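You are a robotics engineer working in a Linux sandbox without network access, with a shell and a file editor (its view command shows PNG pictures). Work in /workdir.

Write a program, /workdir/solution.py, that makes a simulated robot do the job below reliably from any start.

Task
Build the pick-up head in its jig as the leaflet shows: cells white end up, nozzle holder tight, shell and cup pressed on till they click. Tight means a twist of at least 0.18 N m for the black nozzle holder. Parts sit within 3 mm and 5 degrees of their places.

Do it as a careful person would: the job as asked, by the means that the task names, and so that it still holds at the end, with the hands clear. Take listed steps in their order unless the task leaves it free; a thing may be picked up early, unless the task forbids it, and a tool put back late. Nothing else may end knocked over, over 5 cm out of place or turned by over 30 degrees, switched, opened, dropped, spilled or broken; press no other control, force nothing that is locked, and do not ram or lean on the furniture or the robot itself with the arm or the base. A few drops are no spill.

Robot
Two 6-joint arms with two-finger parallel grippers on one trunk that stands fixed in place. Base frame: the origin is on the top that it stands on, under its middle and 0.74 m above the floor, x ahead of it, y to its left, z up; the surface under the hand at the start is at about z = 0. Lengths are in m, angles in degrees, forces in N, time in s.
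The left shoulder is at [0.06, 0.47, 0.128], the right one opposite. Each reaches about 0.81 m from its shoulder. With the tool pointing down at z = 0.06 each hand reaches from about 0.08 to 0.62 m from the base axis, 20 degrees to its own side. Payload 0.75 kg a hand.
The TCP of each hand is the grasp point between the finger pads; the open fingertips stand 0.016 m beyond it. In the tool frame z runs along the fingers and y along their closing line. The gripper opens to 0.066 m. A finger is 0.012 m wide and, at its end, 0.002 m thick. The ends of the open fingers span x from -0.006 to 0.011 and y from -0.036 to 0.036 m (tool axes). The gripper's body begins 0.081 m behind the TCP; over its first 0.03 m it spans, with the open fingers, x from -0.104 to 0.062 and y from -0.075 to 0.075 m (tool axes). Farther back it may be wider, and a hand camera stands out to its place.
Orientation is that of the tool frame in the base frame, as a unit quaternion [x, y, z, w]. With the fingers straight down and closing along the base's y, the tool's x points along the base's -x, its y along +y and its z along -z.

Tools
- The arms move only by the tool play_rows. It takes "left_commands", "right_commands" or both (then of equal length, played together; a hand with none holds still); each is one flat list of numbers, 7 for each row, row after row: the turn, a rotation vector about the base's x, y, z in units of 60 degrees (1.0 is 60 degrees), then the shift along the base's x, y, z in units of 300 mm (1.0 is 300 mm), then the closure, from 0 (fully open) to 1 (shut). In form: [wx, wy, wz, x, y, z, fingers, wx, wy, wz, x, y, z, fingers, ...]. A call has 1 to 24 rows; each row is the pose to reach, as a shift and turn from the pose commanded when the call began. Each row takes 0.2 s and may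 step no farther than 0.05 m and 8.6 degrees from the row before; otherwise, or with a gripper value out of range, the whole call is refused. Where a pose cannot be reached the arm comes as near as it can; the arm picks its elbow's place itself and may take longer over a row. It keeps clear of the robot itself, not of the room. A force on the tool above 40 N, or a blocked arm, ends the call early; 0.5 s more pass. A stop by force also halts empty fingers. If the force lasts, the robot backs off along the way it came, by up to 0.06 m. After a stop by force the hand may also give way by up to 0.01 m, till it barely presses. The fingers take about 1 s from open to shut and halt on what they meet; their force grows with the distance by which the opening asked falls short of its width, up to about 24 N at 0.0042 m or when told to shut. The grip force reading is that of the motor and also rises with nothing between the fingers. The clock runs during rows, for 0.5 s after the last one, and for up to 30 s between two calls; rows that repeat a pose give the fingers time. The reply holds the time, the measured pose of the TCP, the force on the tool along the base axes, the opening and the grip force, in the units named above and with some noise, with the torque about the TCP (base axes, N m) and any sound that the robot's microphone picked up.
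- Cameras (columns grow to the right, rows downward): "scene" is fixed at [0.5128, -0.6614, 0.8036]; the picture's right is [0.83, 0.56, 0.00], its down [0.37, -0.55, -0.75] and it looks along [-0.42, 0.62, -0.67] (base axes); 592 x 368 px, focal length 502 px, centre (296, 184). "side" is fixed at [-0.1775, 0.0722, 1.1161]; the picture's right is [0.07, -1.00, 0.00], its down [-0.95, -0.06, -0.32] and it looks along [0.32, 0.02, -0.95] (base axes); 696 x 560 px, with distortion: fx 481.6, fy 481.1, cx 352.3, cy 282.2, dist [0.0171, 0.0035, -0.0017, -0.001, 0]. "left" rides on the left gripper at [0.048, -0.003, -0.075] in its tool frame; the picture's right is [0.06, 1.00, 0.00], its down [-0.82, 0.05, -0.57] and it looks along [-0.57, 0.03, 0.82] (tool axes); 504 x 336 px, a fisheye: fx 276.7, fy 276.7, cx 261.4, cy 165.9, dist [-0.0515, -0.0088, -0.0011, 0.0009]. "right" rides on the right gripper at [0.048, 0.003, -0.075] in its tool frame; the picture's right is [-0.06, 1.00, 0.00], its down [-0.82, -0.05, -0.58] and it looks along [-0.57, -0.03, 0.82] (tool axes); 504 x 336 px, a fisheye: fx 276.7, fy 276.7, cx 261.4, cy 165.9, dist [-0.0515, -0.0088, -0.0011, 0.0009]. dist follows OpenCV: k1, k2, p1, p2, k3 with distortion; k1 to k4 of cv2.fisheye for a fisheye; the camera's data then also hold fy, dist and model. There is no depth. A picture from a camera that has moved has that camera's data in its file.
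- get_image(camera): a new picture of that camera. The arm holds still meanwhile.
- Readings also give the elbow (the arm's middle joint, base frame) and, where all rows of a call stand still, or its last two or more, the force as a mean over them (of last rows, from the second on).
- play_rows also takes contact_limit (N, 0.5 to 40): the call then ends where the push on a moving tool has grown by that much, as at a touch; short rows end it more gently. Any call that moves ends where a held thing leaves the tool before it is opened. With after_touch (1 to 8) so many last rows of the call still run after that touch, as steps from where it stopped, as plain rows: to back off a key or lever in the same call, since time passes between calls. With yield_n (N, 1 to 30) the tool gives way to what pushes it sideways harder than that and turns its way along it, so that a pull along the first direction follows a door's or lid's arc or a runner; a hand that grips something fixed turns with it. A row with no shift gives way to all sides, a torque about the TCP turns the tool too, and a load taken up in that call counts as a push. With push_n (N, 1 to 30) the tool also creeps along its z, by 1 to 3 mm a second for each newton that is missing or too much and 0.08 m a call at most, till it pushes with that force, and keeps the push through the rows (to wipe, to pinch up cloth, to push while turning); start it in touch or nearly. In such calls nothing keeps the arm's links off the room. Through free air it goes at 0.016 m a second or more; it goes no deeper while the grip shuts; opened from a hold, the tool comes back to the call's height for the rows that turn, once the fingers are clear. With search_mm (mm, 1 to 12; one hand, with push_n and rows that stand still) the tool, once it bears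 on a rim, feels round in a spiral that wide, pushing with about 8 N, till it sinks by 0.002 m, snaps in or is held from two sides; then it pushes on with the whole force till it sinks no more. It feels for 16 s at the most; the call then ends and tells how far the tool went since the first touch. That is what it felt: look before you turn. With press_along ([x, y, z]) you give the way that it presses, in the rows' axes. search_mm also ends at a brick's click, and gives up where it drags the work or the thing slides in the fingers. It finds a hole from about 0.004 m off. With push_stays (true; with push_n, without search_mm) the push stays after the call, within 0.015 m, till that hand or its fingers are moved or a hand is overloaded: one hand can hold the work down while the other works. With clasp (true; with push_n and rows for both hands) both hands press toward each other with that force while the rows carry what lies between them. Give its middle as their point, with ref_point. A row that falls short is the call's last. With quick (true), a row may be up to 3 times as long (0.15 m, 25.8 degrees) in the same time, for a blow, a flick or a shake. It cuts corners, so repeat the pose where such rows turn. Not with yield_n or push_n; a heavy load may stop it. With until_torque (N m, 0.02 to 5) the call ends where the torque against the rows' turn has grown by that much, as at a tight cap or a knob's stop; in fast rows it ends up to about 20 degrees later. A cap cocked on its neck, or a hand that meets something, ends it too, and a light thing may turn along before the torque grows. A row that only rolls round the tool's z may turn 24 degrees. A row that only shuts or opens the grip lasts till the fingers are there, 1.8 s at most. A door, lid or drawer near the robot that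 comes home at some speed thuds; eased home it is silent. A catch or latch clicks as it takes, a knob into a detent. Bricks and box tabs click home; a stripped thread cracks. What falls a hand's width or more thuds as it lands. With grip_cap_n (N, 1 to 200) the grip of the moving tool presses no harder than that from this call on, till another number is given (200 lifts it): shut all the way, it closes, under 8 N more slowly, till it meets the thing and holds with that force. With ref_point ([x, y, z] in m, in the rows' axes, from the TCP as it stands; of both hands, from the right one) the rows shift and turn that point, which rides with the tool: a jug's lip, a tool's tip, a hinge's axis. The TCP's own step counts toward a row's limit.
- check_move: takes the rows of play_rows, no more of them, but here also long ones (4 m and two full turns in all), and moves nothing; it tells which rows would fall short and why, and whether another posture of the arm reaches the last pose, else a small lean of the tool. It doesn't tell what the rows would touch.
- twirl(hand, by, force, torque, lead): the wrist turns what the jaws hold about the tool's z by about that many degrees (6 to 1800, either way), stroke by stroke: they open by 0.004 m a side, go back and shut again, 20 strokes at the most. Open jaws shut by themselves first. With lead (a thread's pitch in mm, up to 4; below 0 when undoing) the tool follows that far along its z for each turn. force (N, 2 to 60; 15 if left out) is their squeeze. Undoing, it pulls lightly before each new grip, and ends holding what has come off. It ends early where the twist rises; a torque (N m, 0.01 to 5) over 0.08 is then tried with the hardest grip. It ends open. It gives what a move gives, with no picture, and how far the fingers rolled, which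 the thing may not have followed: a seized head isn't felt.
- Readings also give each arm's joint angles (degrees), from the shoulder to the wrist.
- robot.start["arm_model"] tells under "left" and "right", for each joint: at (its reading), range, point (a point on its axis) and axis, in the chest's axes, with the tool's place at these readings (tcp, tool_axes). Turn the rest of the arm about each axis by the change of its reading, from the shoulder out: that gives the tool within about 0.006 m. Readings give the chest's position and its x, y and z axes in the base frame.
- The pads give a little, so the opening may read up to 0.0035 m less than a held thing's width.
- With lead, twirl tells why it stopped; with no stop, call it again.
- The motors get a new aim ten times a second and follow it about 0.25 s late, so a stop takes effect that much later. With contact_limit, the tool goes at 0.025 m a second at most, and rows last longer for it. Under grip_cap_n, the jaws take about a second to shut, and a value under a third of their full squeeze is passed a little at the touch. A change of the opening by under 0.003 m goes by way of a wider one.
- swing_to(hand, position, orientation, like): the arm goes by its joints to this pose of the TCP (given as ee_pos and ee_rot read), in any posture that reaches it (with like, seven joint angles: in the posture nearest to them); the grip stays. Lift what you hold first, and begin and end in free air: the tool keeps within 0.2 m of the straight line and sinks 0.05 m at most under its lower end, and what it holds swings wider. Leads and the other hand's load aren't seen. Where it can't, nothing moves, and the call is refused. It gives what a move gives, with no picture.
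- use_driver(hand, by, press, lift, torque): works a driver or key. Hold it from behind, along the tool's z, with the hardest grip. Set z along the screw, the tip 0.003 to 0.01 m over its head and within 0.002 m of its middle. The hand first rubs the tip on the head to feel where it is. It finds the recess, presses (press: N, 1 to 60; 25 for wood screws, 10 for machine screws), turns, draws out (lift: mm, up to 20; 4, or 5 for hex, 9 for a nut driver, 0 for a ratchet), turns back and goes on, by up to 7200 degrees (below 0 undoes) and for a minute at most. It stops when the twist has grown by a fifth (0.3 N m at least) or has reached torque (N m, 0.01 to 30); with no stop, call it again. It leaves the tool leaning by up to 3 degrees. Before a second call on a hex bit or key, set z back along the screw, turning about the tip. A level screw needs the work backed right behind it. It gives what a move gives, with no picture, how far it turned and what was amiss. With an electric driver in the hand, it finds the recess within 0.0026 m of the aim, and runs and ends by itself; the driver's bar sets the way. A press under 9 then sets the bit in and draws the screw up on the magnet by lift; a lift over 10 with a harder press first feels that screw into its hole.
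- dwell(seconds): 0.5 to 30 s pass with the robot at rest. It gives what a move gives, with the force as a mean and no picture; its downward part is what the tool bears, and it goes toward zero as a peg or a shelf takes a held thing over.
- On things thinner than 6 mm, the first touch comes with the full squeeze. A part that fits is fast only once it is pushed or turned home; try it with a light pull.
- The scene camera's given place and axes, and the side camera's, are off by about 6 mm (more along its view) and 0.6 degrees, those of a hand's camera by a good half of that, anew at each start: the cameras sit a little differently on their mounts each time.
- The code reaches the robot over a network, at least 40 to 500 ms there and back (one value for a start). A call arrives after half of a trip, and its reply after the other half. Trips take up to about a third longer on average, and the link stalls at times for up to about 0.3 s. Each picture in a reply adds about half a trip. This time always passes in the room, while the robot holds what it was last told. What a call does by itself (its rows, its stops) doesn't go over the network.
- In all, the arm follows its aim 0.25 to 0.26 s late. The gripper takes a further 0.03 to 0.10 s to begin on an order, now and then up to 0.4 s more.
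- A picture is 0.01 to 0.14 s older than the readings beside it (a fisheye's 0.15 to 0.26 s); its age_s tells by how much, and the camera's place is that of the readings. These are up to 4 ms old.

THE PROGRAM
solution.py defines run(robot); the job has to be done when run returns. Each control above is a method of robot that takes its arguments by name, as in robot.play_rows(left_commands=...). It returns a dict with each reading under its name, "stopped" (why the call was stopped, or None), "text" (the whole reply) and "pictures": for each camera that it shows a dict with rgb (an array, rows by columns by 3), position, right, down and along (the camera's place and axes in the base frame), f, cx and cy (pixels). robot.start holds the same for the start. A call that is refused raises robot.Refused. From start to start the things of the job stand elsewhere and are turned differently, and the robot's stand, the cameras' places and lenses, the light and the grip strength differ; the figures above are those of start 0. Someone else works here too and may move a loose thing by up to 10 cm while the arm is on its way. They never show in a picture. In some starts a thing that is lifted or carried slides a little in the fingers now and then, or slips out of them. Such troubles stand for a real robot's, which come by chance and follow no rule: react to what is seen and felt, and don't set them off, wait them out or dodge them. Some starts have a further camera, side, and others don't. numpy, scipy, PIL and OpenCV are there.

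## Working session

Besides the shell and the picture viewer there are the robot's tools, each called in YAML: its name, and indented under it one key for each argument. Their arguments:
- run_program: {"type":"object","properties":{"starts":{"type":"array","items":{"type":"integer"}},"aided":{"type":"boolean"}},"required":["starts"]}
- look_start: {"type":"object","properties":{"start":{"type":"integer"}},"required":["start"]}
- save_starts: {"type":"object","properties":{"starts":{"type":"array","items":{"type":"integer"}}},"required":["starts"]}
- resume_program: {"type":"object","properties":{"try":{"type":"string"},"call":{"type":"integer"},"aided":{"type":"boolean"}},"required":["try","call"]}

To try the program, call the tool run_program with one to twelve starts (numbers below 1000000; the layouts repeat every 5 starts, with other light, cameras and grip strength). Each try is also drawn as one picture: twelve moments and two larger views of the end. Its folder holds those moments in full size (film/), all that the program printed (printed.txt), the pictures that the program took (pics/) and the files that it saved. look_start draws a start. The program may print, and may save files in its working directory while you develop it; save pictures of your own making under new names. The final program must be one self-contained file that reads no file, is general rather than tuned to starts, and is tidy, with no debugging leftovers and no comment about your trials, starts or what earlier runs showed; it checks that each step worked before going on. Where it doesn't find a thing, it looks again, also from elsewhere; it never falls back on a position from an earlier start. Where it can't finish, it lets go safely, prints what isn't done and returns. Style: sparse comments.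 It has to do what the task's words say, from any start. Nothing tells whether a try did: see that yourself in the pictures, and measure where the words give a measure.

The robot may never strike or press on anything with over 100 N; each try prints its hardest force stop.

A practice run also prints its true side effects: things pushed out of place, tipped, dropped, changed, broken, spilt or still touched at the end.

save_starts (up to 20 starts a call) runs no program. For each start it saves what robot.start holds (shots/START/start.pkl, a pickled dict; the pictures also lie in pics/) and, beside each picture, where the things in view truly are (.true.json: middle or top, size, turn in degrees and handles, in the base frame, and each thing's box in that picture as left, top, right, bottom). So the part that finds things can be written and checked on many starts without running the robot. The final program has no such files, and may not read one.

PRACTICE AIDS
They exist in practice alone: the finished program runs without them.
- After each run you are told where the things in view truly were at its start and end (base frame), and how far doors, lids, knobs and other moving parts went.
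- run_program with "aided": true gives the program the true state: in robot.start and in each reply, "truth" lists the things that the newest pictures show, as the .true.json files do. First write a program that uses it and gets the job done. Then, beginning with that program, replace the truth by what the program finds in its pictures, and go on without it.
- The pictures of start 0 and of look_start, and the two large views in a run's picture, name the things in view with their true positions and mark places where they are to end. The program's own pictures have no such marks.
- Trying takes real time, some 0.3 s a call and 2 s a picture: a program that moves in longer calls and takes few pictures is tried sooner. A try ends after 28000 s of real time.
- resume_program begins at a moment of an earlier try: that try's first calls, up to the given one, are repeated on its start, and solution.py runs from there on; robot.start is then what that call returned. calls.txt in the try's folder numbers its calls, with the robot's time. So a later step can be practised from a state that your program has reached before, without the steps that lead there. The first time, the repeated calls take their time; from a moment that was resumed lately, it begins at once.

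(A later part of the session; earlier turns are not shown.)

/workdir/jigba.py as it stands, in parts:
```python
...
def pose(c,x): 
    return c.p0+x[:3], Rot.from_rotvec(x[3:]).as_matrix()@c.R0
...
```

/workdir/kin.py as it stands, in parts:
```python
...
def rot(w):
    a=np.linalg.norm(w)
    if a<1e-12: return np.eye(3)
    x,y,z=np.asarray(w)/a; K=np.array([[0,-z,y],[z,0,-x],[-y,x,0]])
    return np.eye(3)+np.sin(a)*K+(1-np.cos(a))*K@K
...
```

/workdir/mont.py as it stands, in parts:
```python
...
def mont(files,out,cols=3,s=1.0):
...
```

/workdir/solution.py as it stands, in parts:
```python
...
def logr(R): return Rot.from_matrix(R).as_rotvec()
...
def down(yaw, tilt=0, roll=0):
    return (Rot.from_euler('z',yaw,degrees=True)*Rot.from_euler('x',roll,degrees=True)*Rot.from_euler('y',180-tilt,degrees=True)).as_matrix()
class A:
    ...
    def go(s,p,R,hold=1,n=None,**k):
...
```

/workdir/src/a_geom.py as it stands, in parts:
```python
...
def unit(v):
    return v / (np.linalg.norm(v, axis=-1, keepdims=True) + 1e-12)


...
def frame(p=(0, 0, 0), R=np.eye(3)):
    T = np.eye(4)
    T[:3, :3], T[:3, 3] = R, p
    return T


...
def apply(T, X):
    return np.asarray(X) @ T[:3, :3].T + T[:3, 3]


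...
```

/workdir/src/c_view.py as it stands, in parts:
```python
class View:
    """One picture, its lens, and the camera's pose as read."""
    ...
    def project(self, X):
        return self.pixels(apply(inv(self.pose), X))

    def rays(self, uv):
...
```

```bash
cd /workdir; cat solution.py; cat mont.py; python3 -c "
import pickle,json
s=pickle.load(open('shots/0/start.pkl','rb'))
print(s.keys()); print(s['text']); print(json.dumps(s['arm_model']['left']))
"; ls shots/0 shots/0/pics; cat shots/0/pics/000_scene.true.json | head -c 3000
```

```text
import numpy as np
from scipy.spatial.transform import Rotation as Rot
def rot(w):
    a=np.linalg.norm(w)
    if a<1e-12: return np.eye(3)
    x,y,z=np.asarray(w)/a; K=np.array([[0,-z,y],[z,0,-x],[-y,x,0]])
    return np.eye(3)+np.sin(a)*K+(1-np.cos(a))*K@K
def logr(R): return Rot.from_matrix(R).as_rotvec()
class Chain:
    def __init__(s,start,hand):
        m=start['arm_model'][hand]; c=np.array(start['chest position']); s.use=[0,1,3,4,5,6]
        s.q0=np.radians(m['at'])[s.use]; s.P=np.array(m['point'])[s.use]+c; A=np.array(m['axis'])[s.use]; s.A=A/np.linalg.norm(A,axis=1)[:,None]
        s.p=np.array(m['tcp'])+c; s.R=Rot.from_matrix(np.array(m['tool_axes']).T).as_matrix(); s.lim=np.radians(m['range'])[s.use]
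    def fk(s,q):
        R=np.eye(3); t=np.zeros(3); P=[];A=[]
        for d,p,a in zip(q-s.q0,s.P,s.A):
            P.append(R@p+t); A.append(R@a); r=rot(a*d); t=t+R@(p-r@p); R=R@r
        p=R@s.p+t; A=np.array(A)
        return p,R@s.R,np.vstack([np.cross(A,p-np.array(P)).T,A.T])
    def ik(s,p,R,q):
        for _ in range(40):
            p1,R1,J=s.fk(q); e=np.r_[p-p1,logr(R@R1.T)]
            if abs(e).max()<1e-6: break
            d=np.linalg.solve(J.T@J+1e-5*np.eye(6),J.T@e); q=np.clip(q+d*min(1,.4/abs(d).max()),*s.lim.T)
        return q,abs(e).max()<1e-3
import pickle
LOG=[];SYS=[]
def down(yaw, tilt=0, roll=0):
    return (Rot.from_euler('z',yaw,degrees=True)*Rot.from_euler('x',roll,degrees=True)*Rot.from_euler('y',180-tilt,degrees=True)).as_matrix()
class A:
    def __init__(s,robot,hand):
        s.r=robot; s.h=hand; s.last=robot.start; s.g=0; s.C=Chain(robot.start,hand); s.cp,s.cR,_=s.C.fk(s.C.q0); s.qc=s.C.q0
    def q(s): return np.radians(s.last[s.h+'_joint angles'])[s.C.use]
    def go(s,p,R,hold=1,n=None,**k):
        d=np.array(p)-s.cp; w=np.degrees(logr(R@s.cR.T))
        n=n or int(max(np.linalg.norm(d)/0.035,np.linalg.norm(w)/8))+1
        if n>22:
            s.go(s.cp+d/2,rot(np.radians(w/2))@s.cR,0); return s.go(p,R,hold)
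        rows=[]
        for i in list(range(1,n+1))+[n]*hold: rows+=list(w/60*i/n)+list(d/0.3*i/n)+[s.g]
        s.last=s.r.play_rows(**{s.h+'_commands':[float(x) for x in rows]},**k)
        s.cp,s.cR=np.array(p),R; s.qc,ok=s.C.ik(s.cp,s.cR,s.q())
        SYS.append(dict(h=s.h,qc=s.qc,cp=s.cp,cR=s.cR,read={k:v for k,v in s.last.items() if k not in('pictures','truth')}))
        if 'chest' not in s.last['text'].split('\n')[-1] or s.last['stopped']: print(s.last['stopped'],s.last['text'].split('\n')[-1])
    def goq(s,q,**k):
        p,R,_=s.C.fk(q); s.go(p,R,**k)
    def pic(s,c=None):
        r=s.r.get_image(camera=c or s.h); LOG.append(dict(pic=r['pictures'][c or s.h],cam=c or s.h,truth=r.get('truth'),read={k:v for k,v in s.last.items() if k not in('pictures','truth')})); return r
def run(robot):
    L=A(robot,'left'); Rt=A(robot,'right')
    L.go([0.22,0.22,0.25],down(-60)); L.go([0.15,0.12,0.10],down(-60))
    q0=L.qc.copy()
    for j in range(6):
        for d in [2,2,2,2.3,2.6,2.2,1.8,1.4,1,0,-2,-2,-2,-2.3,-1.9,-1.5,-1,0]:
            q=q0.copy(); q[j]+=np.radians(d); L.goq(q,hold=1)
            if abs(d)==2 and SYS[-1]['qc'][j].round(4)!=SYS[-2]['qc'][j].round(4): L.pic()
    L.go([0.15,0.3,0.15],down(-90)); L.go([0.2,0.33,0.05],down(-120))
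    for g in(0,.25,.5,.7,.85,1,0):
        L.g=g; L.go(L.cp,L.cR,hold=5); L.pic()
    L.go([0.15,0.3,0.15],down(-90))
    def views(a,p,yaws,z,tilt=0):
        for y in yaws:
            R=down(y,tilt); t=np.array([p[0],p[1],z])+R[:,0]*[1,1,0]*0.02
            if a.C.ik(t,R,a.q())[1]: a.go(t,R); a.pic()
    views(L,(.164,.212),(-130,-90,-45,0),.125)
    views(L,(.164,.212),(-60,),.115,20)
    views(L,(.03,.2),(-140,-90,-45,0,30),.105)
    views(L,(.04,.15),(-90,-45,0),.095)
    L.go([0.15,0.1,0.12],down(-60))
    views(L,(.171,-.023),(-120,-70,-20),.06)
    L.go([0.2,0.2,0.2],down(-60));L.go([0.2,0.3,0.25],down(-30))
    Rt.go([0.39,-0.47,0.3],down(0));Rt.go([0.2,-0.35,0.3],down(30));Rt.go([0.2,-0.25,0.15],down(60))
    views(Rt,(.211,-.146),(20,60,100,140),.06)
    views(Rt,(.211,-.146),(80,),.05,20)
    Rt.go([0.17,-0.16,0.11],down(80))
    views(Rt,(.117,-.131),(140,100,60,20),.1)
    views(Rt,(.117,-.16),(80,),.06,15)
    Rt.go([0.15,-0.16,0.12],down(80))
    views(Rt,(.171,-.023),(30,70,110),.07)
    Rt.go([0.2,-0.2,0.1],down(120));Rt.go([0.2,-0.27,0.05],down(130))
    for g in(0,.25,.5,.7,.85,1,0):
        Rt.g=g; Rt.go(Rt.cp,Rt.cR,hold=5); Rt.pic()
    pickle.dump(LOG,open('log.pkl','wb')); pickle.dump(SYS,open('sys.pkl','wb'))
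import cv2,sys,numpy as np,glob
def mont(files,out,cols=3,s=1.0):
    ims=[cv2.imread(f) if isinstance(f,str) else f for f in files]
    h=max(i.shape[0] for i in ims); w=max(i.shape[1] for i in ims)
    o=[]
    for f,i in zip(files,ims):
        c=np.zeros((h,w,3),np.uint8); c[:i.shape[0],:i.shape[1]]=i
        if s!=1: c=cv2.resize(c,None,fx=s,fy=s,interpolation=cv2.INTER_CUBIC if s>1 else cv2.INTER_AREA)
        if isinstance(f,str): cv2.putText(c,f.split('/')[-1][:-4],(3,14),0,0.5,(0,255,255),1)
        o.append(c)
    while len(o)%cols: o.append(o[0]*0)
    cv2.imwrite(out,np.vstack([np.hstack(o[i:i+cols]) for i in range(0,len(o),cols)]))
if __name__=='__main__':
    mont(sys.argv[4:],sys.argv[1],int(sys.argv[2]),float(sys.argv[3]))
dict_keys(['stopped', 'text', 't', 'left_ee_pos', 'left_ee_rot', 'left_wrist_force', 'left_wrist_torque', 'left_opening', 'left_grip_force', 'left_joint angles', 'left_elbow', 'right_ee_pos', 'right_ee_rot', 'right_wrist_force', 'right_wrist_torque', 'right_opening', 'right_grip_force', 'right_joint angles', 'right_elbow', 'chest position', 'chest axes', 'pictures', 'arm_model'])
t: 0.0
left_ee_pos: [0.3119, 0.3808, 0.2586]
left_ee_rot: [0.001, 1.0, 0.002, -0.006]
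left_wrist_force: [0.6, 0.6, 0.2]
left_wrist_torque: [-0.01, -0.01, -0.03]
left_opening: 0.066
left_grip_force: 0.0
left_joint angles: [19.5, -16.7, 0.0, 101.8, 0.1, 95.7, 19.4]
left_elbow: [0.033, 0.48, 0.4317]
right_ee_pos: [0.3958, -0.4705, 0.2035]
right_ee_rot: [-0.001, 1.0, -0.001, -0.007]
right_wrist_force: [0.4, -0.3, 0.5]
right_wrist_torque: [0.01, -0.01, 0.0]
right_opening: 0.066
right_grip_force: 0.2
right_joint angles: [0.0, -3.7, 0.0, 99.1, -0.1, 85.4, -0.2]
right_elbow: [0.1, -0.4701, 0.431]
chest position: [-0.0, -0.0, 0.128]
chest axes: [[1.0, 0.0, 0.0], [0.0, 1.0, 0.0], [0.0, 0.0, 1.0]]
{"at": [19.47, -16.7, 0.0, 101.76, 0.06, 95.71, 19.36], "range": [[-175.0, 175.0], [-104.0, 70.0], [0.0, 0.0], [2.0, 178.0], [-175.0, 175.0], [-105.0, 126.0], [-175.0, 175.0]], "point": [[0.06, 0.47, -0.048], [0.06, 0.47, 0.0], [0.06, 0.47, 0.0], [0.0325, 0.4797, 0.3045], [0.2204, 0.4133, 0.3217], [0.3143, 0.3801, 0.3303], [0.313, 0.3805, 0.2256]], "axis": [[0.0, 0.0, -1.0], [0.3332, 0.9428, 0.0], [0.0, 0.0, 0.0], [0.3332, 0.9428, 0.0], [-0.9393, 0.332, -0.086], [0.3333, 0.9428, -0.0011], [0.013, -0.0035, 0.9999]], "slides": [false, false, false, false, false, false, false], "tcp": [0.3118, 0.3808, 0.1306], "tool_axes": [[-0.9999, 0.0011, 0.0122], [0.0011, 1.0, 0.0034], [-0.0122, 0.0035, -0.9999]]}
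shots/0:
pics
start.pkl

shots/0/pics:
000_left.json
000_left.png
000_left.true.json
000_right.json
000_right.png
000_right.true.json
000_scene.json
000_scene.png
000_scene.true.json
000_side.json
000_side.png
000_side.true.json
{"time_s": 0.0, "things": [{"name": "purple cell", "centre": [0.015, 0.256, 0.029], "size": [0.014, 0.014, 0.05], "yaw": 103.0, "tilt": 0, "foot_top_z": [0.004, 0.054], "box": [335, 125, 341, 141]}, {"name": "purple cell", "centre": [0.026, 0.212, 0.029], "size": [0.014, 0.014, 0.05], "yaw": 103.0, "tilt": 0, "foot_top_z": [0.004, 0.054], "box": [329, 135, 336, 151]}, {"name": "small air pump", "centre": [0.036, 0.168, 0.03], "size": [0.016, 0.016, 0.052], "yaw": 103.0, "tilt": 0, "foot_top_z": [0.004, 0.056], "box": [323, 146, 330, 162]}, {"name": "yellow filter", "centre": [0.046, 0.124, 0.016], "size": [0.014, 0.014, 0.024], "yaw": 103.0, "tilt": 0, "foot_top_z": [0.004, 0.028], "box": [317, 164, 323, 173]}, {"name": "green seal ring", "centre": [0.171, -0.023, 0.015], "size": [0.036, 0.036, 0.005], "yaw": 82.0, "tilt": 0, "foot_top_z": [0.012, 0.017], "box": [324, 222, 342, 236]}, {"name": "white shell", "centre": [0.164, 0.212, 0.035], "size": [0.046, 0.046, 0.07], "yaw": -95.0, "tilt": 0, "foot_top_z": [0.0, 0.07], "box": [368, 147, 396, 181]}, {"name": "black nozzle holder", "centre": [0.117, -0.131, 0.026], "size": [0.033, 0.033, 0.051], "yaw": 128.0, "tilt": 0, "foot_top_z": [0.0, 0.051], "box": [274, 237, 291, 261]}, {"name": "red suction cup", "centre": [0.211, -0.146, 0.009], "size": [0.016, 0.016, 0.018], "yaw": 115.0, "tilt": 0, "foot_top_z": [0.0, 0.018], "box": [313, 272, 322, 284]}, {"name": "leaflet", "centre": [0.439, -0.53, 0.133], "size": [0.42, 0.193, 0.265], "yaw": -90.0, "tilt": 0, "foot_top_z": [0.0, 0.265], "box": [399,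 354, 449, 368]}, {"name": "white sample box right lid wing", "centre": [0.201, -0.499, 0.002], "handles": [[0.217, -0.487, 0.002]], "moves": "turns", "axis": [0.0, -1.0, 0.0], "pivot": [0.182, -0.502, 0.002], "now": 0.0, "shut_open": [90.0, 0.0]}, {"name": "white sample box right back ear", "centre": [0.212, -0.6, 0.002], "handles": [[0.208, -0.578, 0.002]], "moves": "turns", "axis": [1.0, 0.0, 0.0], "pivot": [0.213, -0.628, 0.002], "now": 0.0, "shut_open": [90.0, 0.0]}, {"name": "white sample box right side", "centre": [0.212, -0.702, 0.002], "moves": "turns", "axis": [0.0, -1.0, 0.0], "pivot": [0.186, -0.702, 0.002], "now": -0.0, "shut_open": [90.0, 0.0]}, {"name": "white sample box lid", "centre": [0.1, -0.502, 0.002], "moves": "turns", "axis": [1.0, 0.0, 0.0], "pivot": [0.1, -0.574, 0.002], "now": -0.0, "shut_open": [90.0, 0.0]}, {"name": "white sample box lid flap", "centre": [0.1, -0.41, 0.002], "handles": [[0.1, -0.396, 0.002]], "moves": "turns", "axis": [1.0, 0.0, 0.0], "pivot": [0.1, -0.431, 0.002], "now": 0.0, "shut_open": [90.0, 0.0], "box": [199, 351, 218, 368]}, {"name": "white sample box back wall", "centre": [0.1, -0.599, 0.002], "moves": "turns", "axis": [1.0, 0.0, 0.0], "pivot": [0.1, -0.625, 0.002], "now": -0.0, "shut_open": [90.0, 0.0]}, {"name": "grey end plate", "centre": [0.14, 0.09, 0.018], "size": [0.046, 0.046, 0.019], "yaw": -90.0, "tilt": 0, "foot_top_z": [0.008, 0.027], "box": 
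```

View /workdir/start0/pics/000_scene.png

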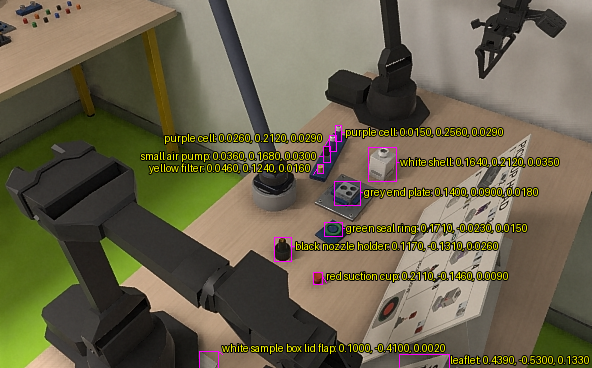

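View /workdir/v/a.png

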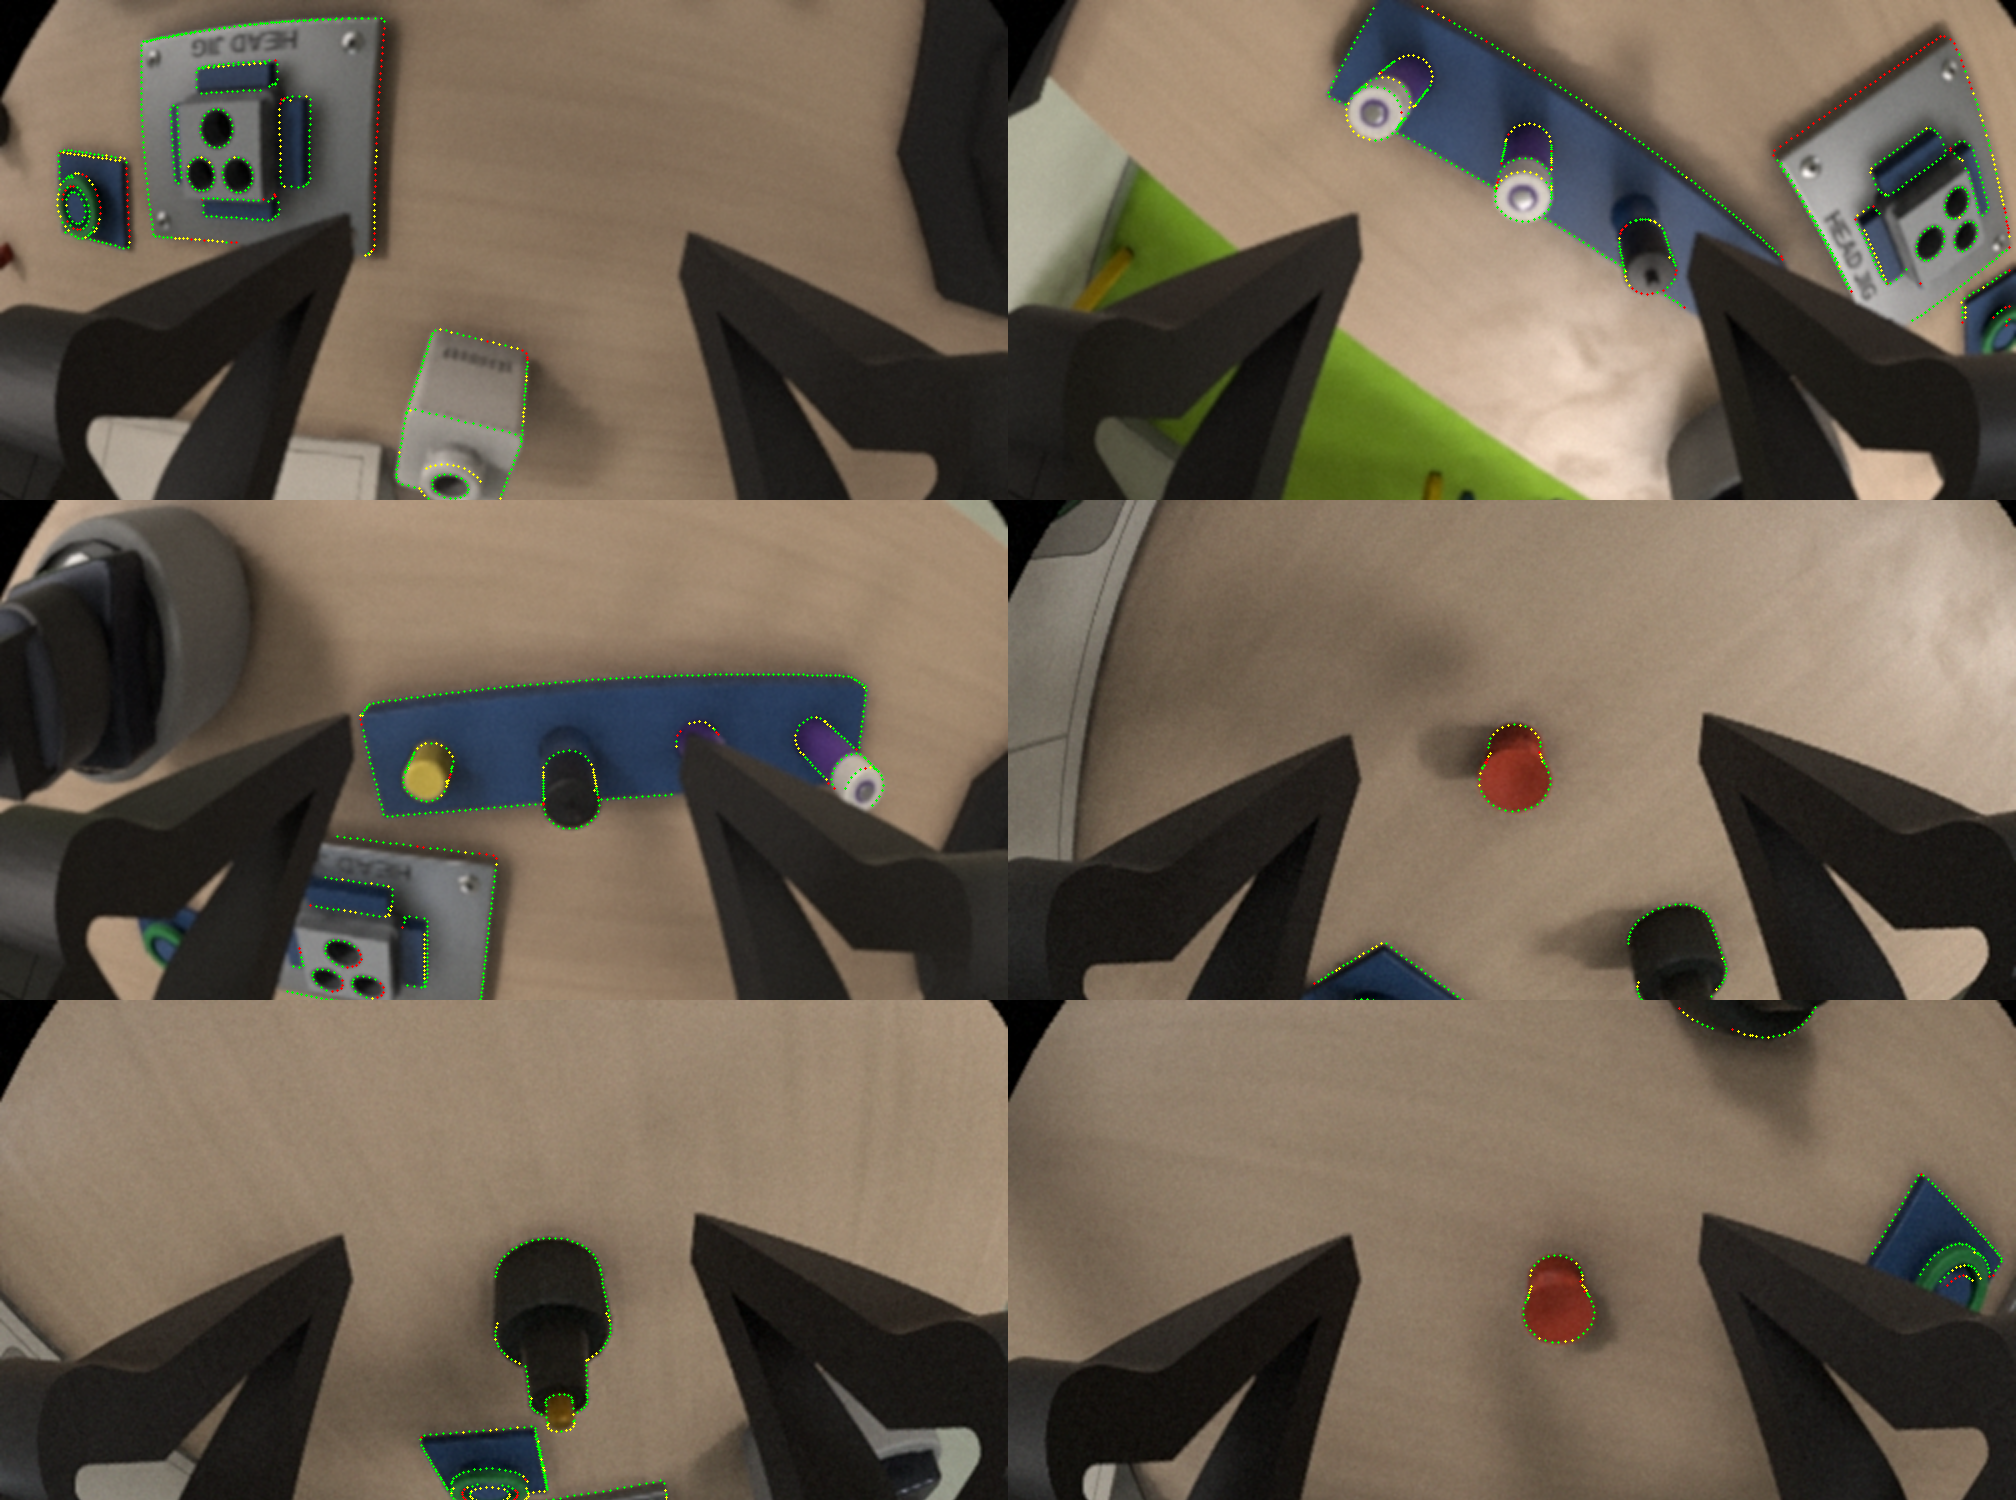

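```bash
cd /workdir; cp solution.py explore.py; python3 - <<'E'
s=open('explore.py').read()
s=s[:s.index('def run(robot)')]+'''
def run(robot):
    L=A(robot,'left')
    L.go([0.22,0.25,0.25],down(-60)); L.go([0.12,0.2,0.12],down(-90))
    def chk(poses):
        rows=[]
        for p,R in poses: rows+=list(np.degrees(logr(R@L.cR.T))/60)+list((np.array(p)-L.cp)/.3)+[0]
        try: return robot.check_move(left_commands=[float(x) for x in rows])
        except robot.Refused as e: return dict(text='REF '+str(e))
    r=chk([([0.12,0.2,0.11],down(-90))]); print(r)
    for yaw in (-90,-45,0,45,80):
        u=np.array([.5,.866,0])
        r=chk([([0.12,0.2,0.12],down((yaw-90)/2))]+[(u*d+[0,0,.06],down(yaw)) for d in np.arange(.17,.03,-.01)]); print(yaw,r['text'][:900])
    print(r.keys())
'''
open('solution.py','w').write(s)
E
python3 - <<'E'
import json,glob
for s in range(5):
    seen={}
    for k in (s,s+5,s+10):
      for f in glob.glob(f'/workdir/shots/{k}/pics/*.true.json'):
        for t in json.load(open(f))['things']:
            if 'sample' in t['name']: continue
            seen[(t['name'],tuple(t['centre'][:2]))]=t.get('yaw')
    print(s,[(k[0],k[1],v) for k,v in seen.items() if not any(w in k[0] for w in('cell','pump','filter'))])
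E
```

```text
0 [('green seal ring', (0.171, -0.023), 82.0), ('white shell', (0.164, 0.212), -95.0), ('black nozzle holder', (0.117, -0.131), 128.0), ('red suction cup', (0.211, -0.146), 115.0), ('leaflet', (0.439, -0.53), -90.0), ('grey end plate', (0.14, 0.09), -90.0), ('leaflet', (0.425, -0.045), -83.0), ('seal rest', (0.171, -0.023), -98.0), ('parts block', (0.031, 0.19), -77.0)]
1 [('green seal ring', (0.131, -0.076), 74.0), ('white shell', (0.243, 0.225), -88.0), ('black nozzle holder', (0.039, -0.076), 95.0), ('red suction cup', (0.109, -0.152), 117.0), ('leaflet', (0.389, -0.58), -90.0), ('parts block', (0.06, 0.236), -93.0)]
2 [('green seal ring', (0.033, -0.097), 63.0), ('white shell', (0.104, 0.336), -98.0), ('black nozzle holder', (0.173, 0.001), 103.0), ('red suction cup', (0.131, -0.231), 115.0), ('leaflet', (0.439, -0.53), -90.0), ('leaflet', (0.369, 0.106), -92.0), ('grey end plate', (0.14, 0.09), -90.0), ('seal rest', (0.033, -0.097), -117.0), ('parts block', (0.006, 0.271), -87.0)]
3 [('green seal ring', (0.027, -0.118), 68.0), ('white shell', (0.248, 0.142), -74.0), ('black nozzle holder', (0.144, -0.174), 117.0), ('red suction cup', (0.189, -0.29), 115.0), ('leaflet', (0.389, -0.58), -90.0), ('leaflet', (0.392, 0.15), -89.0), ('parts block', (0.023, 0.243), -78.0)]
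4 [('green seal ring', (0.055, 0.095), -58.0), ('white shell', (0.018, -0.308), 97.0), ('black nozzle holder', (0.098, -0.034), -129.0), ('red suction cup', (-0.036, 0.131), -98.0), ('parts block', (0.137, -0.242), 61.0)]
```

run_program:
  starts: [0]

```text
start 0: the program ran to its end; ended at 6 s after 8 calls; force stops 0; side effects: none; picture: runs/006_start0/film.png
truly, at the start (base frame, m): purple cell middle [0.015, 0.256, 0.029], turned 103.0 degrees; purple cell middle [0.026, 0.212, 0.029], turned 103.0 degrees; small air pump middle [0.036, 0.168, 0.03], turned 103.0 degrees; yellow filter middle [0.046, 0.124, 0.016], turned 103.0 degrees; green seal ring middle [0.171, -0.023, 0.015], turned 82.0 degrees; white shell middle [0.164, 0.212, 0.035], turned -95.0 degrees; black nozzle holder middle [0.117, -0.131, 0.026], turned 128.0 degrees; red suction cup middle [0.211, -0.146, 0.009], turned 115.0 degrees; leaflet middle [0.439, -0.53, 0.133], turned -90.0 degrees; white sample box right lid wing middle [0.201, -0.499, 0.002], turned to 0.0 degrees (shut 90.0, open 0.0); white sample box right back ear middle [0.212, -0.6, 0.002], turned to 0.0 degrees (shut 90.0, open 0.0); white sample box right side middle [0.212, -0.702, 0.002], turned to -0.0 degrees (shut 90.0, open 0.0); white sample box lid middle [0.1, -0.502, 0.002], turned to -0.0 degrees (shut 90.0, open 0.0); white sample box lid flap middle [0.1, -0.41, 0.002], turned to 0.0 degrees (shut 90.0, open 0.0); white sample box back wall middle [0.1, -0.599, 0.002], turned to -0.0 degrees (shut 90.0, open 0.0); grey end plate middle [0.14, 0.09, 0.018], turned -90.0 degrees
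truly, at the end (base frame, m): purple cell middle [0.015, 0.256, 0.029], turned 103.0 degrees; purple cell middle [0.026, 0.212, 0.029], turned 103.0 degrees; small air pump middle [0.036, 0.168, 0.03], turned 103.0 degrees; yellow filter middle [0.046, 0.124, 0.016], turned 103.0 degrees; green seal ring middle [0.171, -0.023, 0.015], turned 82.0 degrees; white shell middle [0.164, 0.212, 0.035], turned -95.0 degrees; black nozzle holder middle [0.117, -0.131, 0.026], turned 128.0 degrees; red suction cup middle [0.211, -0.146, 0.009], turned 115.0 degrees; leaflet middle [0.439, -0.53, 0.133], turned -90.0 degrees; parts block middle [0.031, 0.19, 0.007], turned -77.0 degrees; grey end plate middle [0.14, 0.09, 0.018], turned -90.0 degrees; seal rest middle [0.171, -0.023, 0.008], turned -98.0 degrees; white sample box right lid wing middle [0.201, -0.499, 0.002], turned to 0.0 degrees (shut 90.0, open 0.0); white sample box right back ear middle [0.212, -0.6, 0.002], turned to 0.0 degrees (shut 90.0, open 0.0); white sample box right side middle [0.212, -0.702, 0.002], turned to -0.0 degrees (shut 90.0, open 0.0); white sample box lid middle [0.1, -0.502, 0.002], turned to -0.0 degrees (shut 90.0, open 0.0)
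truly, parts that move: white sample box right lid wing turns from 90 (shut) to 0 (open) degrees: 0 at the start, 0 to 0 on the way, 0 at the end; white sample box right back ear turns from 90 (shut) to 0 (open) degrees: 0 at the start, 0 to 0 on the way, 0 at the end; white sample box right side turns from 90 (shut) to 0 (open) degrees: -0 at the start, -0 to -0 on the way, -0 at the end; white sample box lid turns from 90 (shut) to 0 (open) degrees: -0 at the start, -0 to -0 on the way, -0 at the end; white sample box lid flap turns from 90 (shut) to 0 (open) degrees: 0 at the start, 0 to 0 on the way, 0 at the end; white sample box back wall turns from 90 (shut) to 0 (open) degrees: -0 at the start, -0 to -0 on the way, -0 at the end
{'stopped': None, 'text': 'every row is in reach', 'every row is in reach': '', 'pictures': {}}
-90 left hand would fall short: row 13, 14, 15, 16 (row 13: the arm would meet the robot's body; short by 0.004 m and 0.0 degrees; no clear posture reaches the last pose from here)
-45 left hand would fall short: row 11, 12, 13, 14, 15, 16 (row 11: the arm would meet the robot's body; short by 0.01 m and 0.0 degrees; no clear posture reaches the last pose from here)
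0 left hand would fall short: row 11, 12, 13, 14, 15, 16 (row 11: the arm would meet the robot's body; short by 0.007 m and 0.0 degrees; no clear posture reaches the last pose from here)
45 left hand would fall short: row 12, 13, 14, 15, 16 (row 12: the arm would meet the robot's body; short by 0.004 m and 0.0 degrees; no clear posture reaches the last pose from here)
80 left hand would fall short: row 13, 14, 15, 16 (row 13: the arm would meet the robot's body; short by 0.007 m and 0.0 degrees; no clear posture reaches the last pose from here)
dict_keys(['stopped', 'text', 'left hand would fall short', 'pictures'])
```

```bash
cd /workdir; ls runs/006_start0 runs/006_start0/film; python3 - <<'E'
import cv2,glob,numpy as np
from mont import mont
a=cv2.imread('shots/0/pics/000_scene.png')[0:110,430:592]
a=(255*(a/255.)**.6).astype(np.uint8)
f=sorted(glob.glob('runs/006_start0/film/*'))
print([cv2.imread(x).shape for x in f[:3]])
mont([cv2.resize(a,None,fx=4,fy=4,interpolation=cv2.INTER_CUBIC),cv2.imread(f[-1])],'v/a.png',2)
E
```

```text
runs/006_start0:
calls.txt
film
film.png
pics
printed.txt
solution.py

runs/006_start0/film:
00_0s.png
01_0s.png
02_0s.png
03_5s.png
04_5s.png
05_5s.png
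06_5s.png
07_5s.png
08_5s.png
09_6s.png
10_6s.png
11_6s.png
[(400, 640, 3), (400, 640, 3), (400, 640, 3)]
```

View /workdir/runs/006_start0/film.png

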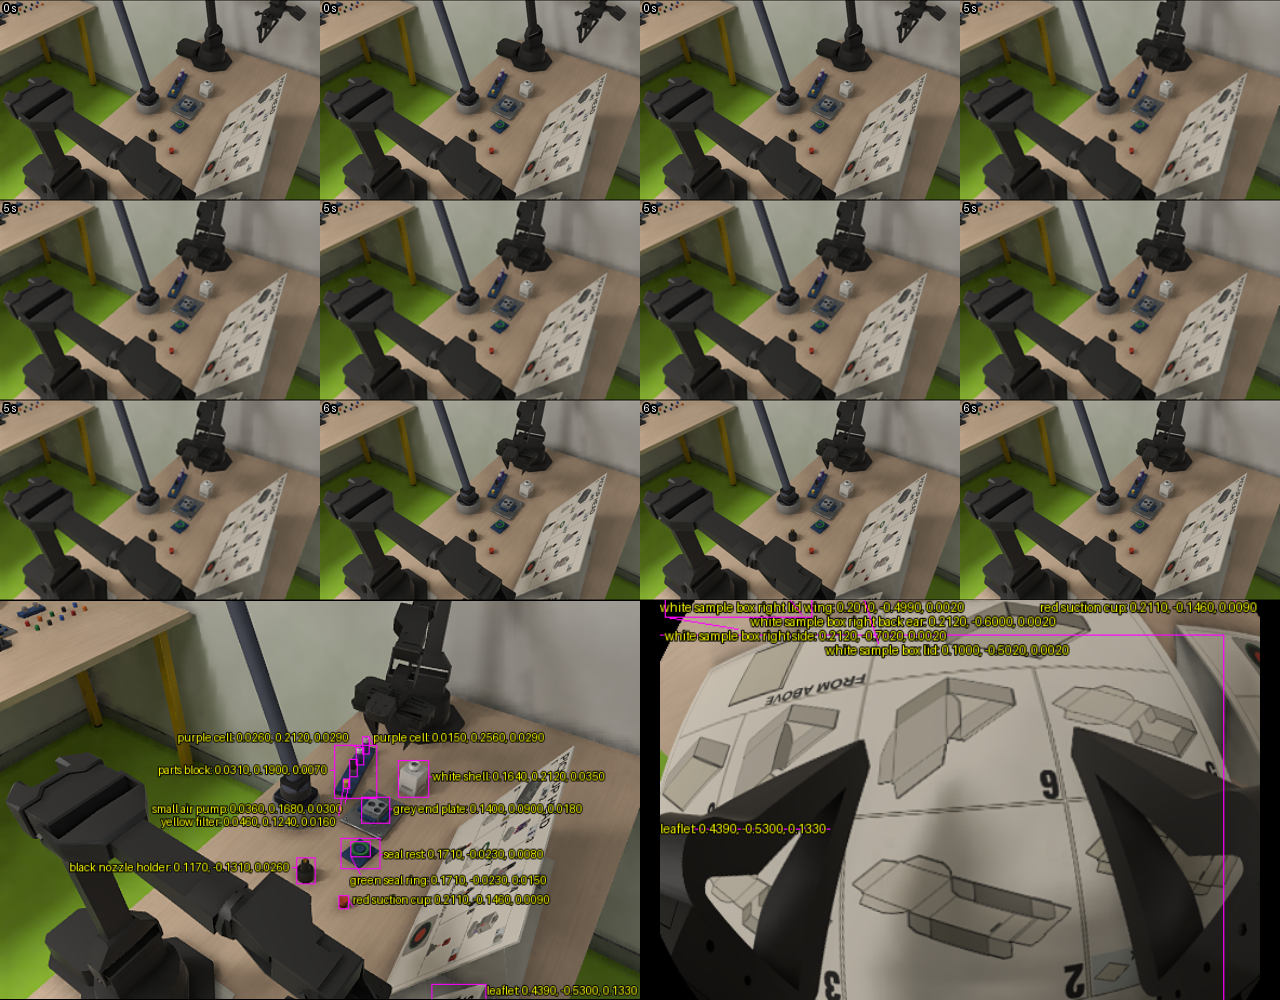

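```bash
cd /workdir; python3 - <<'E'
import pickle,cv2
exec(''.join(open(f'src/{n}.py').read() for n in('a_geom','b_shapes','c_view')))
from mont import mont
o=[]
for s in (0,1,4):
  st=pickle.load(open(f'shots/{s}/start.pkl','rb'))
  for c in ('scene','side'):
    if c not in st['pictures']: continue
    v=View(st['pictures'][c]); im=(255*(v.rgb[:,:,::-1]/255.)**.7).astype(np.uint8).copy()
    for z in np.arange(0,.6,.05):
        u=v.project(np.array([0,0,z])); cv2.circle(im,tuple(u.round().astype(int)),2,(0,0,255),-1)
    for h in('left','right'):
        T=frame(st[h+'_ee_pos'],Rotation.from_quat(st[h+'_ee_rot']).as_matrix())
        for x in(-.104,.062):
            for y in(-.075,.075):
                u=v.project(apply(T,[x,y,-.095])); cv2.circle(im,tuple(u.round().astype(int)),2,(0,255,255) if x<0 else (255,255,0),-1)
    o.append(im)
mont(o[:6],'v/a.png',3)
E
python3 - <<'E'
s=open('/workdir/explore.py').read()
s=s[:s.index('def run(robot)')]+'''
def run(robot):
    L=A(robot,'left')
    L.go([0.22,0.25,0.25],down(-60)); L.go([0.12,0.2,0.12],down(-90))
    def chk(poses):
        rows=[]
        for p,R in poses: rows+=list(np.degrees(logr(R@L.cR.T))/60)+list((np.array(p)-L.cp)/.3)+[0]
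        try: return robot.check_move(left_commands=[float(x) for x in rows])
        except robot.Refused as e: return dict(text='REF '+str(e))
    import re
    for z in (.02,.06,.12,.18):
      o=[]
      for yaw in (-210,-180,-150,-120,-90,-60,-30,0,30,60):
        u=np.array([.5,.866,0])
        r=chk([([0.12,0.2,0.12],down((yaw-90)/2))]+[(u*d+[0,0,z],down(yaw)) for d in np.arange(.17,.01,-.01)])
        m=re.search(r'row (\\d+): the arm would (\\w+).*?short by ([\\d.]+)',r['text'])
        o.append((yaw+120,round(.19-.01*int(m[1])+float(m[3]),3)) if m else r['text'][:90])
      print(z,o)
'''
open('/workdir/solution.py','w').write(s)
E
```

```text
(no output)
```

run_program:
  starts: [0]

```text
start 0: the program ran to its end; ended at 12 s after 42 calls; force stops 0; side effects: none; picture: runs/007_start0/film.png
truly, at the start (base frame, m): purple cell middle [0.015, 0.256, 0.029], turned 103.0 degrees; purple cell middle [0.026, 0.212, 0.029], turned 103.0 degrees; small air pump middle [0.036, 0.168, 0.03], turned 103.0 degrees; yellow filter middle [0.046, 0.124, 0.016], turned 103.0 degrees; green seal ring middle [0.171, -0.023, 0.015], turned 82.0 degrees; white shell middle [0.164, 0.212, 0.035], turned -95.0 degrees; black nozzle holder middle [0.117, -0.131, 0.026], turned 128.0 degrees; red suction cup middle [0.211, -0.146, 0.009], turned 115.0 degrees; leaflet middle [0.439, -0.53, 0.133], turned -90.0 degrees; white sample box right lid wing middle [0.201, -0.499, 0.002], turned to 0.0 degrees (shut 90.0, open 0.0); white sample box right back ear middle [0.212, -0.6, 0.002], turned to 0.0 degrees (shut 90.0, open 0.0); white sample box right side middle [0.212, -0.702, 0.002], turned to -0.0 degrees (shut 90.0, open 0.0);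 white sample box lid middle [0.1, -0.502, 0.002], turned to -0.0 degrees (shut 90.0, open 0.0); white sample box lid flap middle [0.1, -0.41, 0.002], turned to 0.0 degrees (shut 90.0, open 0.0); white sample box back wall middle [0.1, -0.599, 0.002], turned to -0.0 degrees (shut 90.0, open 0.0); grey end plate middle [0.14, 0.09, 0.018], turned -90.0 degrees
truly, at the end (base frame, m): purple cell middle [0.015, 0.256, 0.029], turned 103.0 degrees; purple cell middle [0.026, 0.212, 0.029], turned 103.0 degrees; small air pump middle [0.036, 0.168, 0.03], turned 103.0 degrees; yellow filter middle [0.046, 0.124, 0.016], turned 103.0 degrees; green seal ring middle [0.171, -0.023, 0.015], turned 82.0 degrees; white shell middle [0.164, 0.212, 0.035], turned -95.0 degrees; black nozzle holder middle [0.117, -0.131, 0.026], turned 128.0 degrees; red suction cup middle [0.211, -0.146, 0.009], turned 115.0 degrees; parts block middle [0.031, 0.19, 0.007], turned -77.0 degrees; leaflet middle [0.439, -0.53, 0.133], turned -90.0 degrees; grey end plate middle [0.14, 0.09, 0.018], turned -90.0 degrees; seal rest middle [0.171, -0.023, 0.008], turned -98.0 degrees; white sample box right lid wing middle [0.201, -0.499, 0.002], turned to 0.0 degrees (shut 90.0, open 0.0); white sample box right back ear middle [0.212, -0.6, 0.002], turned to 0.0 degrees (shut 90.0, open 0.0); white sample box right side middle [0.212, -0.702, 0.002], turned to -0.0 degrees (shut 90.0, open 0.0); white sample box lid middle [0.1, -0.502, 0.002], turned to -0.0 degrees (shut 90.0, open 0.0)
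truly, parts that move: white sample box right lid wing turns from 90 (shut) to 0 (open) degrees: 0 at the start, 0 to 0 on the way, 0 at the end; white sample box right back ear turns from 90 (shut) to 0 (open) degrees: 0 at the start, 0 to 0 on the way, 0 at the end; white sample box right side turns from 90 (shut) to 0 (open) degrees: -0 at the start, -0 to -0 on the way, -0 at the end; white sample box lid turns from 90 (shut) to 0 (open) degrees: -0 at the start, -0 to -0 on the way, -0 at the end; white sample box lid flap turns from 90 (shut) to 0 (open) degrees: 0 at the start, 0 to 0 on the way, 0 at the end; white sample box back wall turns from 90 (shut) to 0 (open) degrees: -0 at the start, -0 to -0 on the way, -0 at the end
0.02 [(-90, 0.105), (-60, 0.107), (-30, 0.105), (0, 0.125), (30, 0.08), (60, 0.106), (90, 0.104), (120, 0.107), (150, 0.082), (180, 0.088)]
0.06 [(-90, 0.09), (-60, 0.087), (-30, 0.107), (0, 0.117), (30, 0.064), (60, 0.088), (90, 0.087), (120, 0.087), (150, 0.072), (180, 0.073)]
0.12 [(-90, 0.074), (-60, 0.051), (-30, 0.102), (0, 0.091), (30, 0.053), (60, 0.074), (90, 0.073), (120, 0.049), (150, 0.058), (180, 0.028)]
0.18 [(-90, 0.051), (-60, 0.051), (-30, 0.085), 'every row is in reach', (30, 0.048), (60, 0.054), (90, 0.053), (120, 0.032), (150, 0.04), (180, 0.026)]
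```

View /workdir/v/a.png

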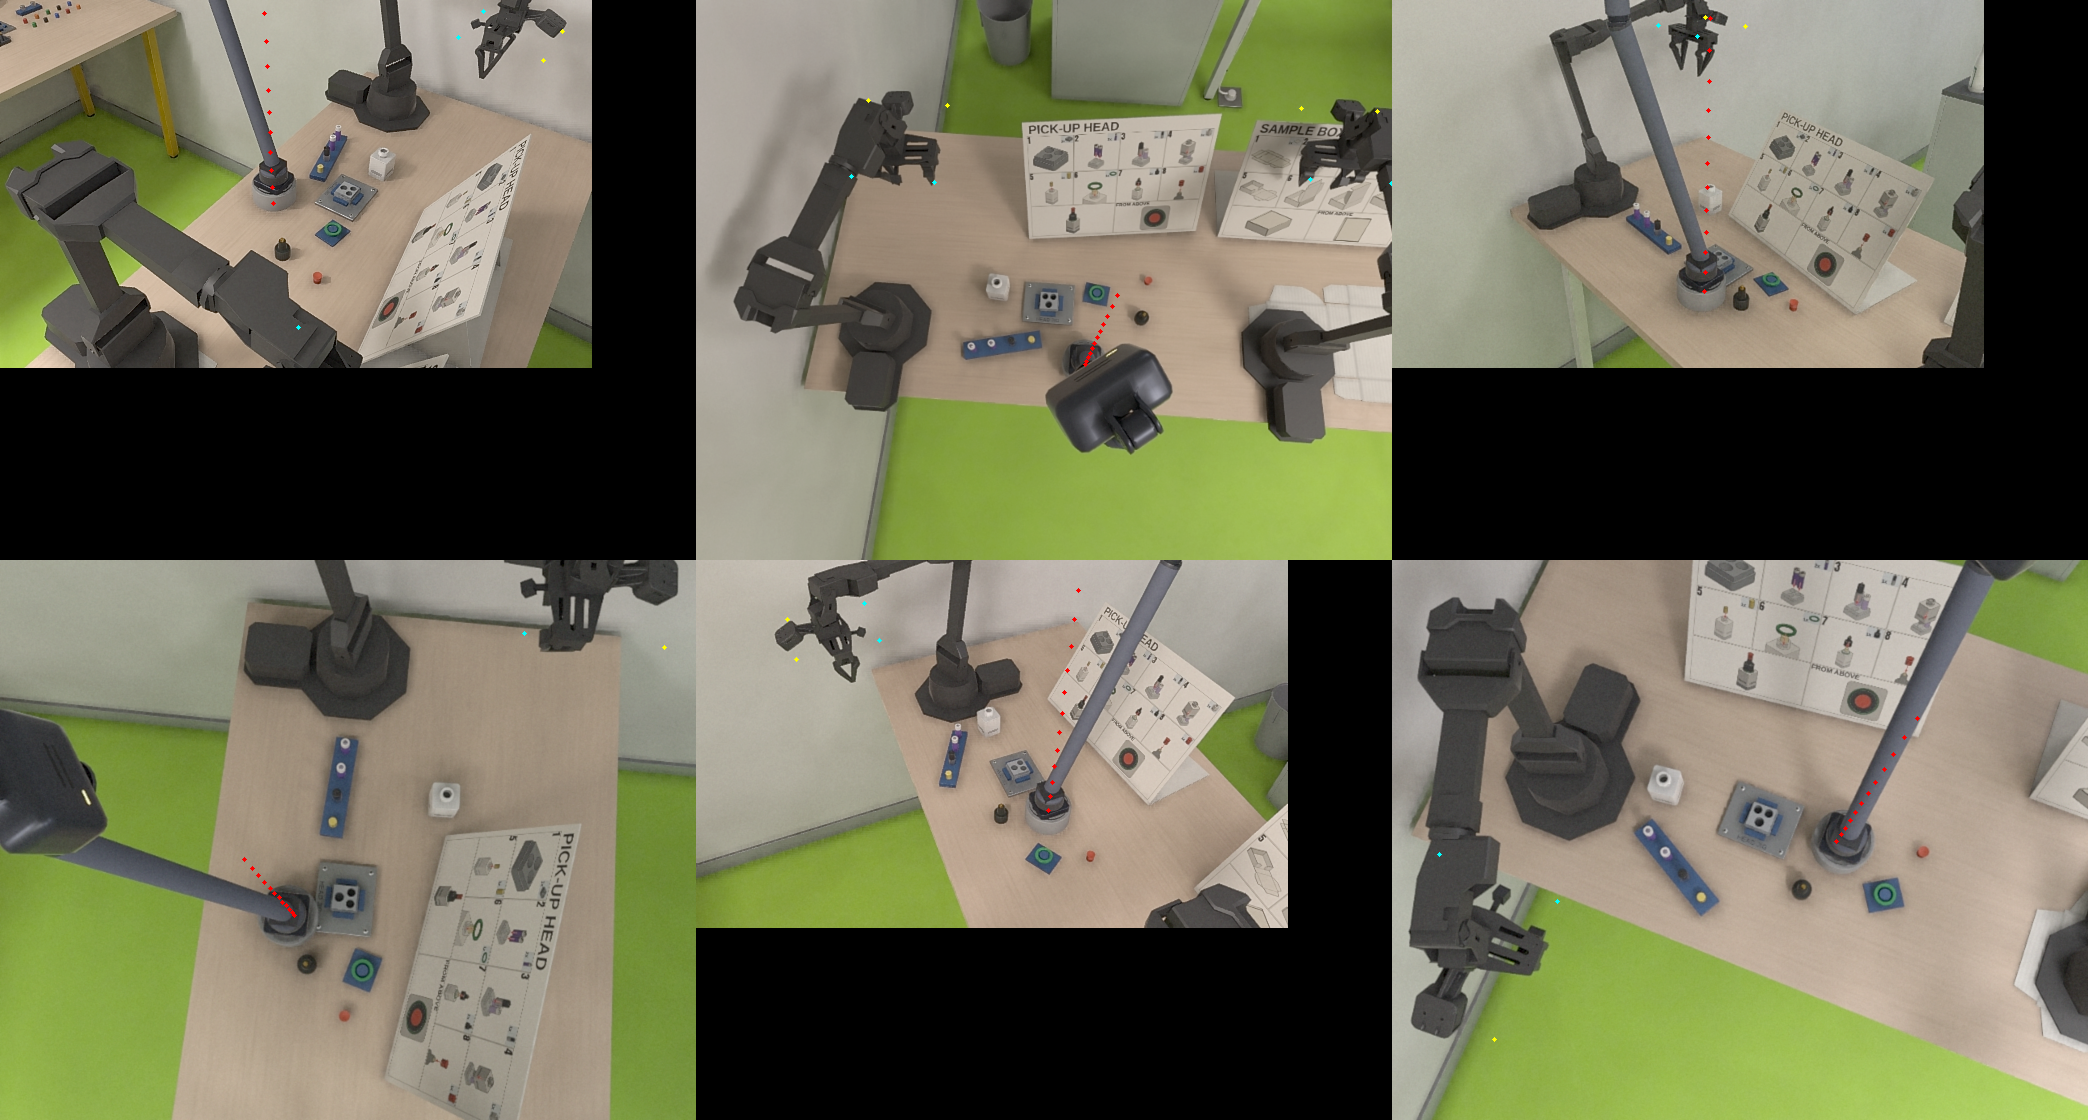

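```bash
cd /workdir; python3 - <<'E'
import pickle,cv2
exec(''.join(open(f'src/{n}.py').read() for n in('a_geom','b_shapes','c_view')))
from scipy.optimize import least_squares
np.set_printoptions(suppress=True,precision=3,linewidth=200)
obs=[(0,'scene',(226,2)),(0,'scene',(267,150)),(1,'scene',(228,35)),(1,'scene',(298,240)),(1,'side',(100,308)),(1,'side',(250,348)),(4,'scene',(1160-696,20)),(4,'scene',(1060-696,215)),(4,'side',(1965-1392,20)),(4,'side',(1856-1392,255))]
R=[]
for s,c,u in obs:
    v=View(pickle.load(open(f'shots/{s}/start.pkl','rb'))['pictures'][c]); R.append((v.pose[:3,3],v.rays(np.array([u]))[0]))
def f(x):
    p=np.r_[x[:2],0]; d=np.r_[x[2:],1]
    return [ (e-p)@unit(np.cross(r,d)) for e,r in R]
r=least_squares(f,[0,0,-.3,0]); print(r.x,r.fun)
HAND=np.array([[-85,0,-105,26],[-50,0,-100,24],[48,0,-85,15],[0,0,-110,40],[0,58,-97,20],[0,-58,-97,20],[0,45,-45,22],[0,-45,-45,22],[0,36,0,12],[0,-36,0,12]])*MM
z=np.arange(.03,.5,.01); TR=np.vstack([[0,0,.015,.046],[0,0,.05,.034],np.c_[r.x[0]+r.x[2]*z,0*z,z,0*z+.018]])
for z in(.02,.06,.12,.18):
    o=[]
    for yaw in (-210,-180,-150,-120,-90,-60,-30,0,30,60):
        Rm=rot(UP*yaw*DEG)@np.diag([-1,1,-1])
        for d in np.arange(.17,0,-.001):
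            X=apply(frame([.5*d,.866*d,z],Rm),HAND[:,:3])
            if (np.linalg.norm(X[:,None]-TR[:,:3],axis=-1)-HAND[:,3:]-TR[:,3]).min()<0: break
        o.append((yaw+120,round(float(d),3)))
    print(z,o)
E
```

```text
[ 0.023  0.007 -0.323 -0.015] [ 0.024  0.007 -0.011 -0.01  -0.016 -0.018 -0.001 -0.002 -0.001  0.002]
0.02 [(-90, 0.098), (-60, 0.088), (-30, 0.099), (0, 0.118), (30, 0.066), (60, 0.088), (90, 0.098), (120, 0.088), (150, 0.066), (180, 0.075)]
0.06 [(-90, 0.08), (-60, 0.072), (-30, 0.099), (0, 0.107), (30, 0.05), (60, 0.074), (90, 0.08), (120, 0.072), (150, 0.062), (180, 0.063)]
0.12 [(-90, 0.062), (-60, 0.049), (-30, 0.093), (0, 0.077), (30, 0.045), (60, 0.064), (90, 0.062), (120, 0.035), (150, 0.051), (180, 0.019)]
0.18 [(-90, 0.026), (-60, 0.049), (-30, 0.08), (0, 0.015), (30, 0.038), (60, 0.049), (90, 0.026), (120, 0.024), (150, 0.026), (180, 0.015)]
```

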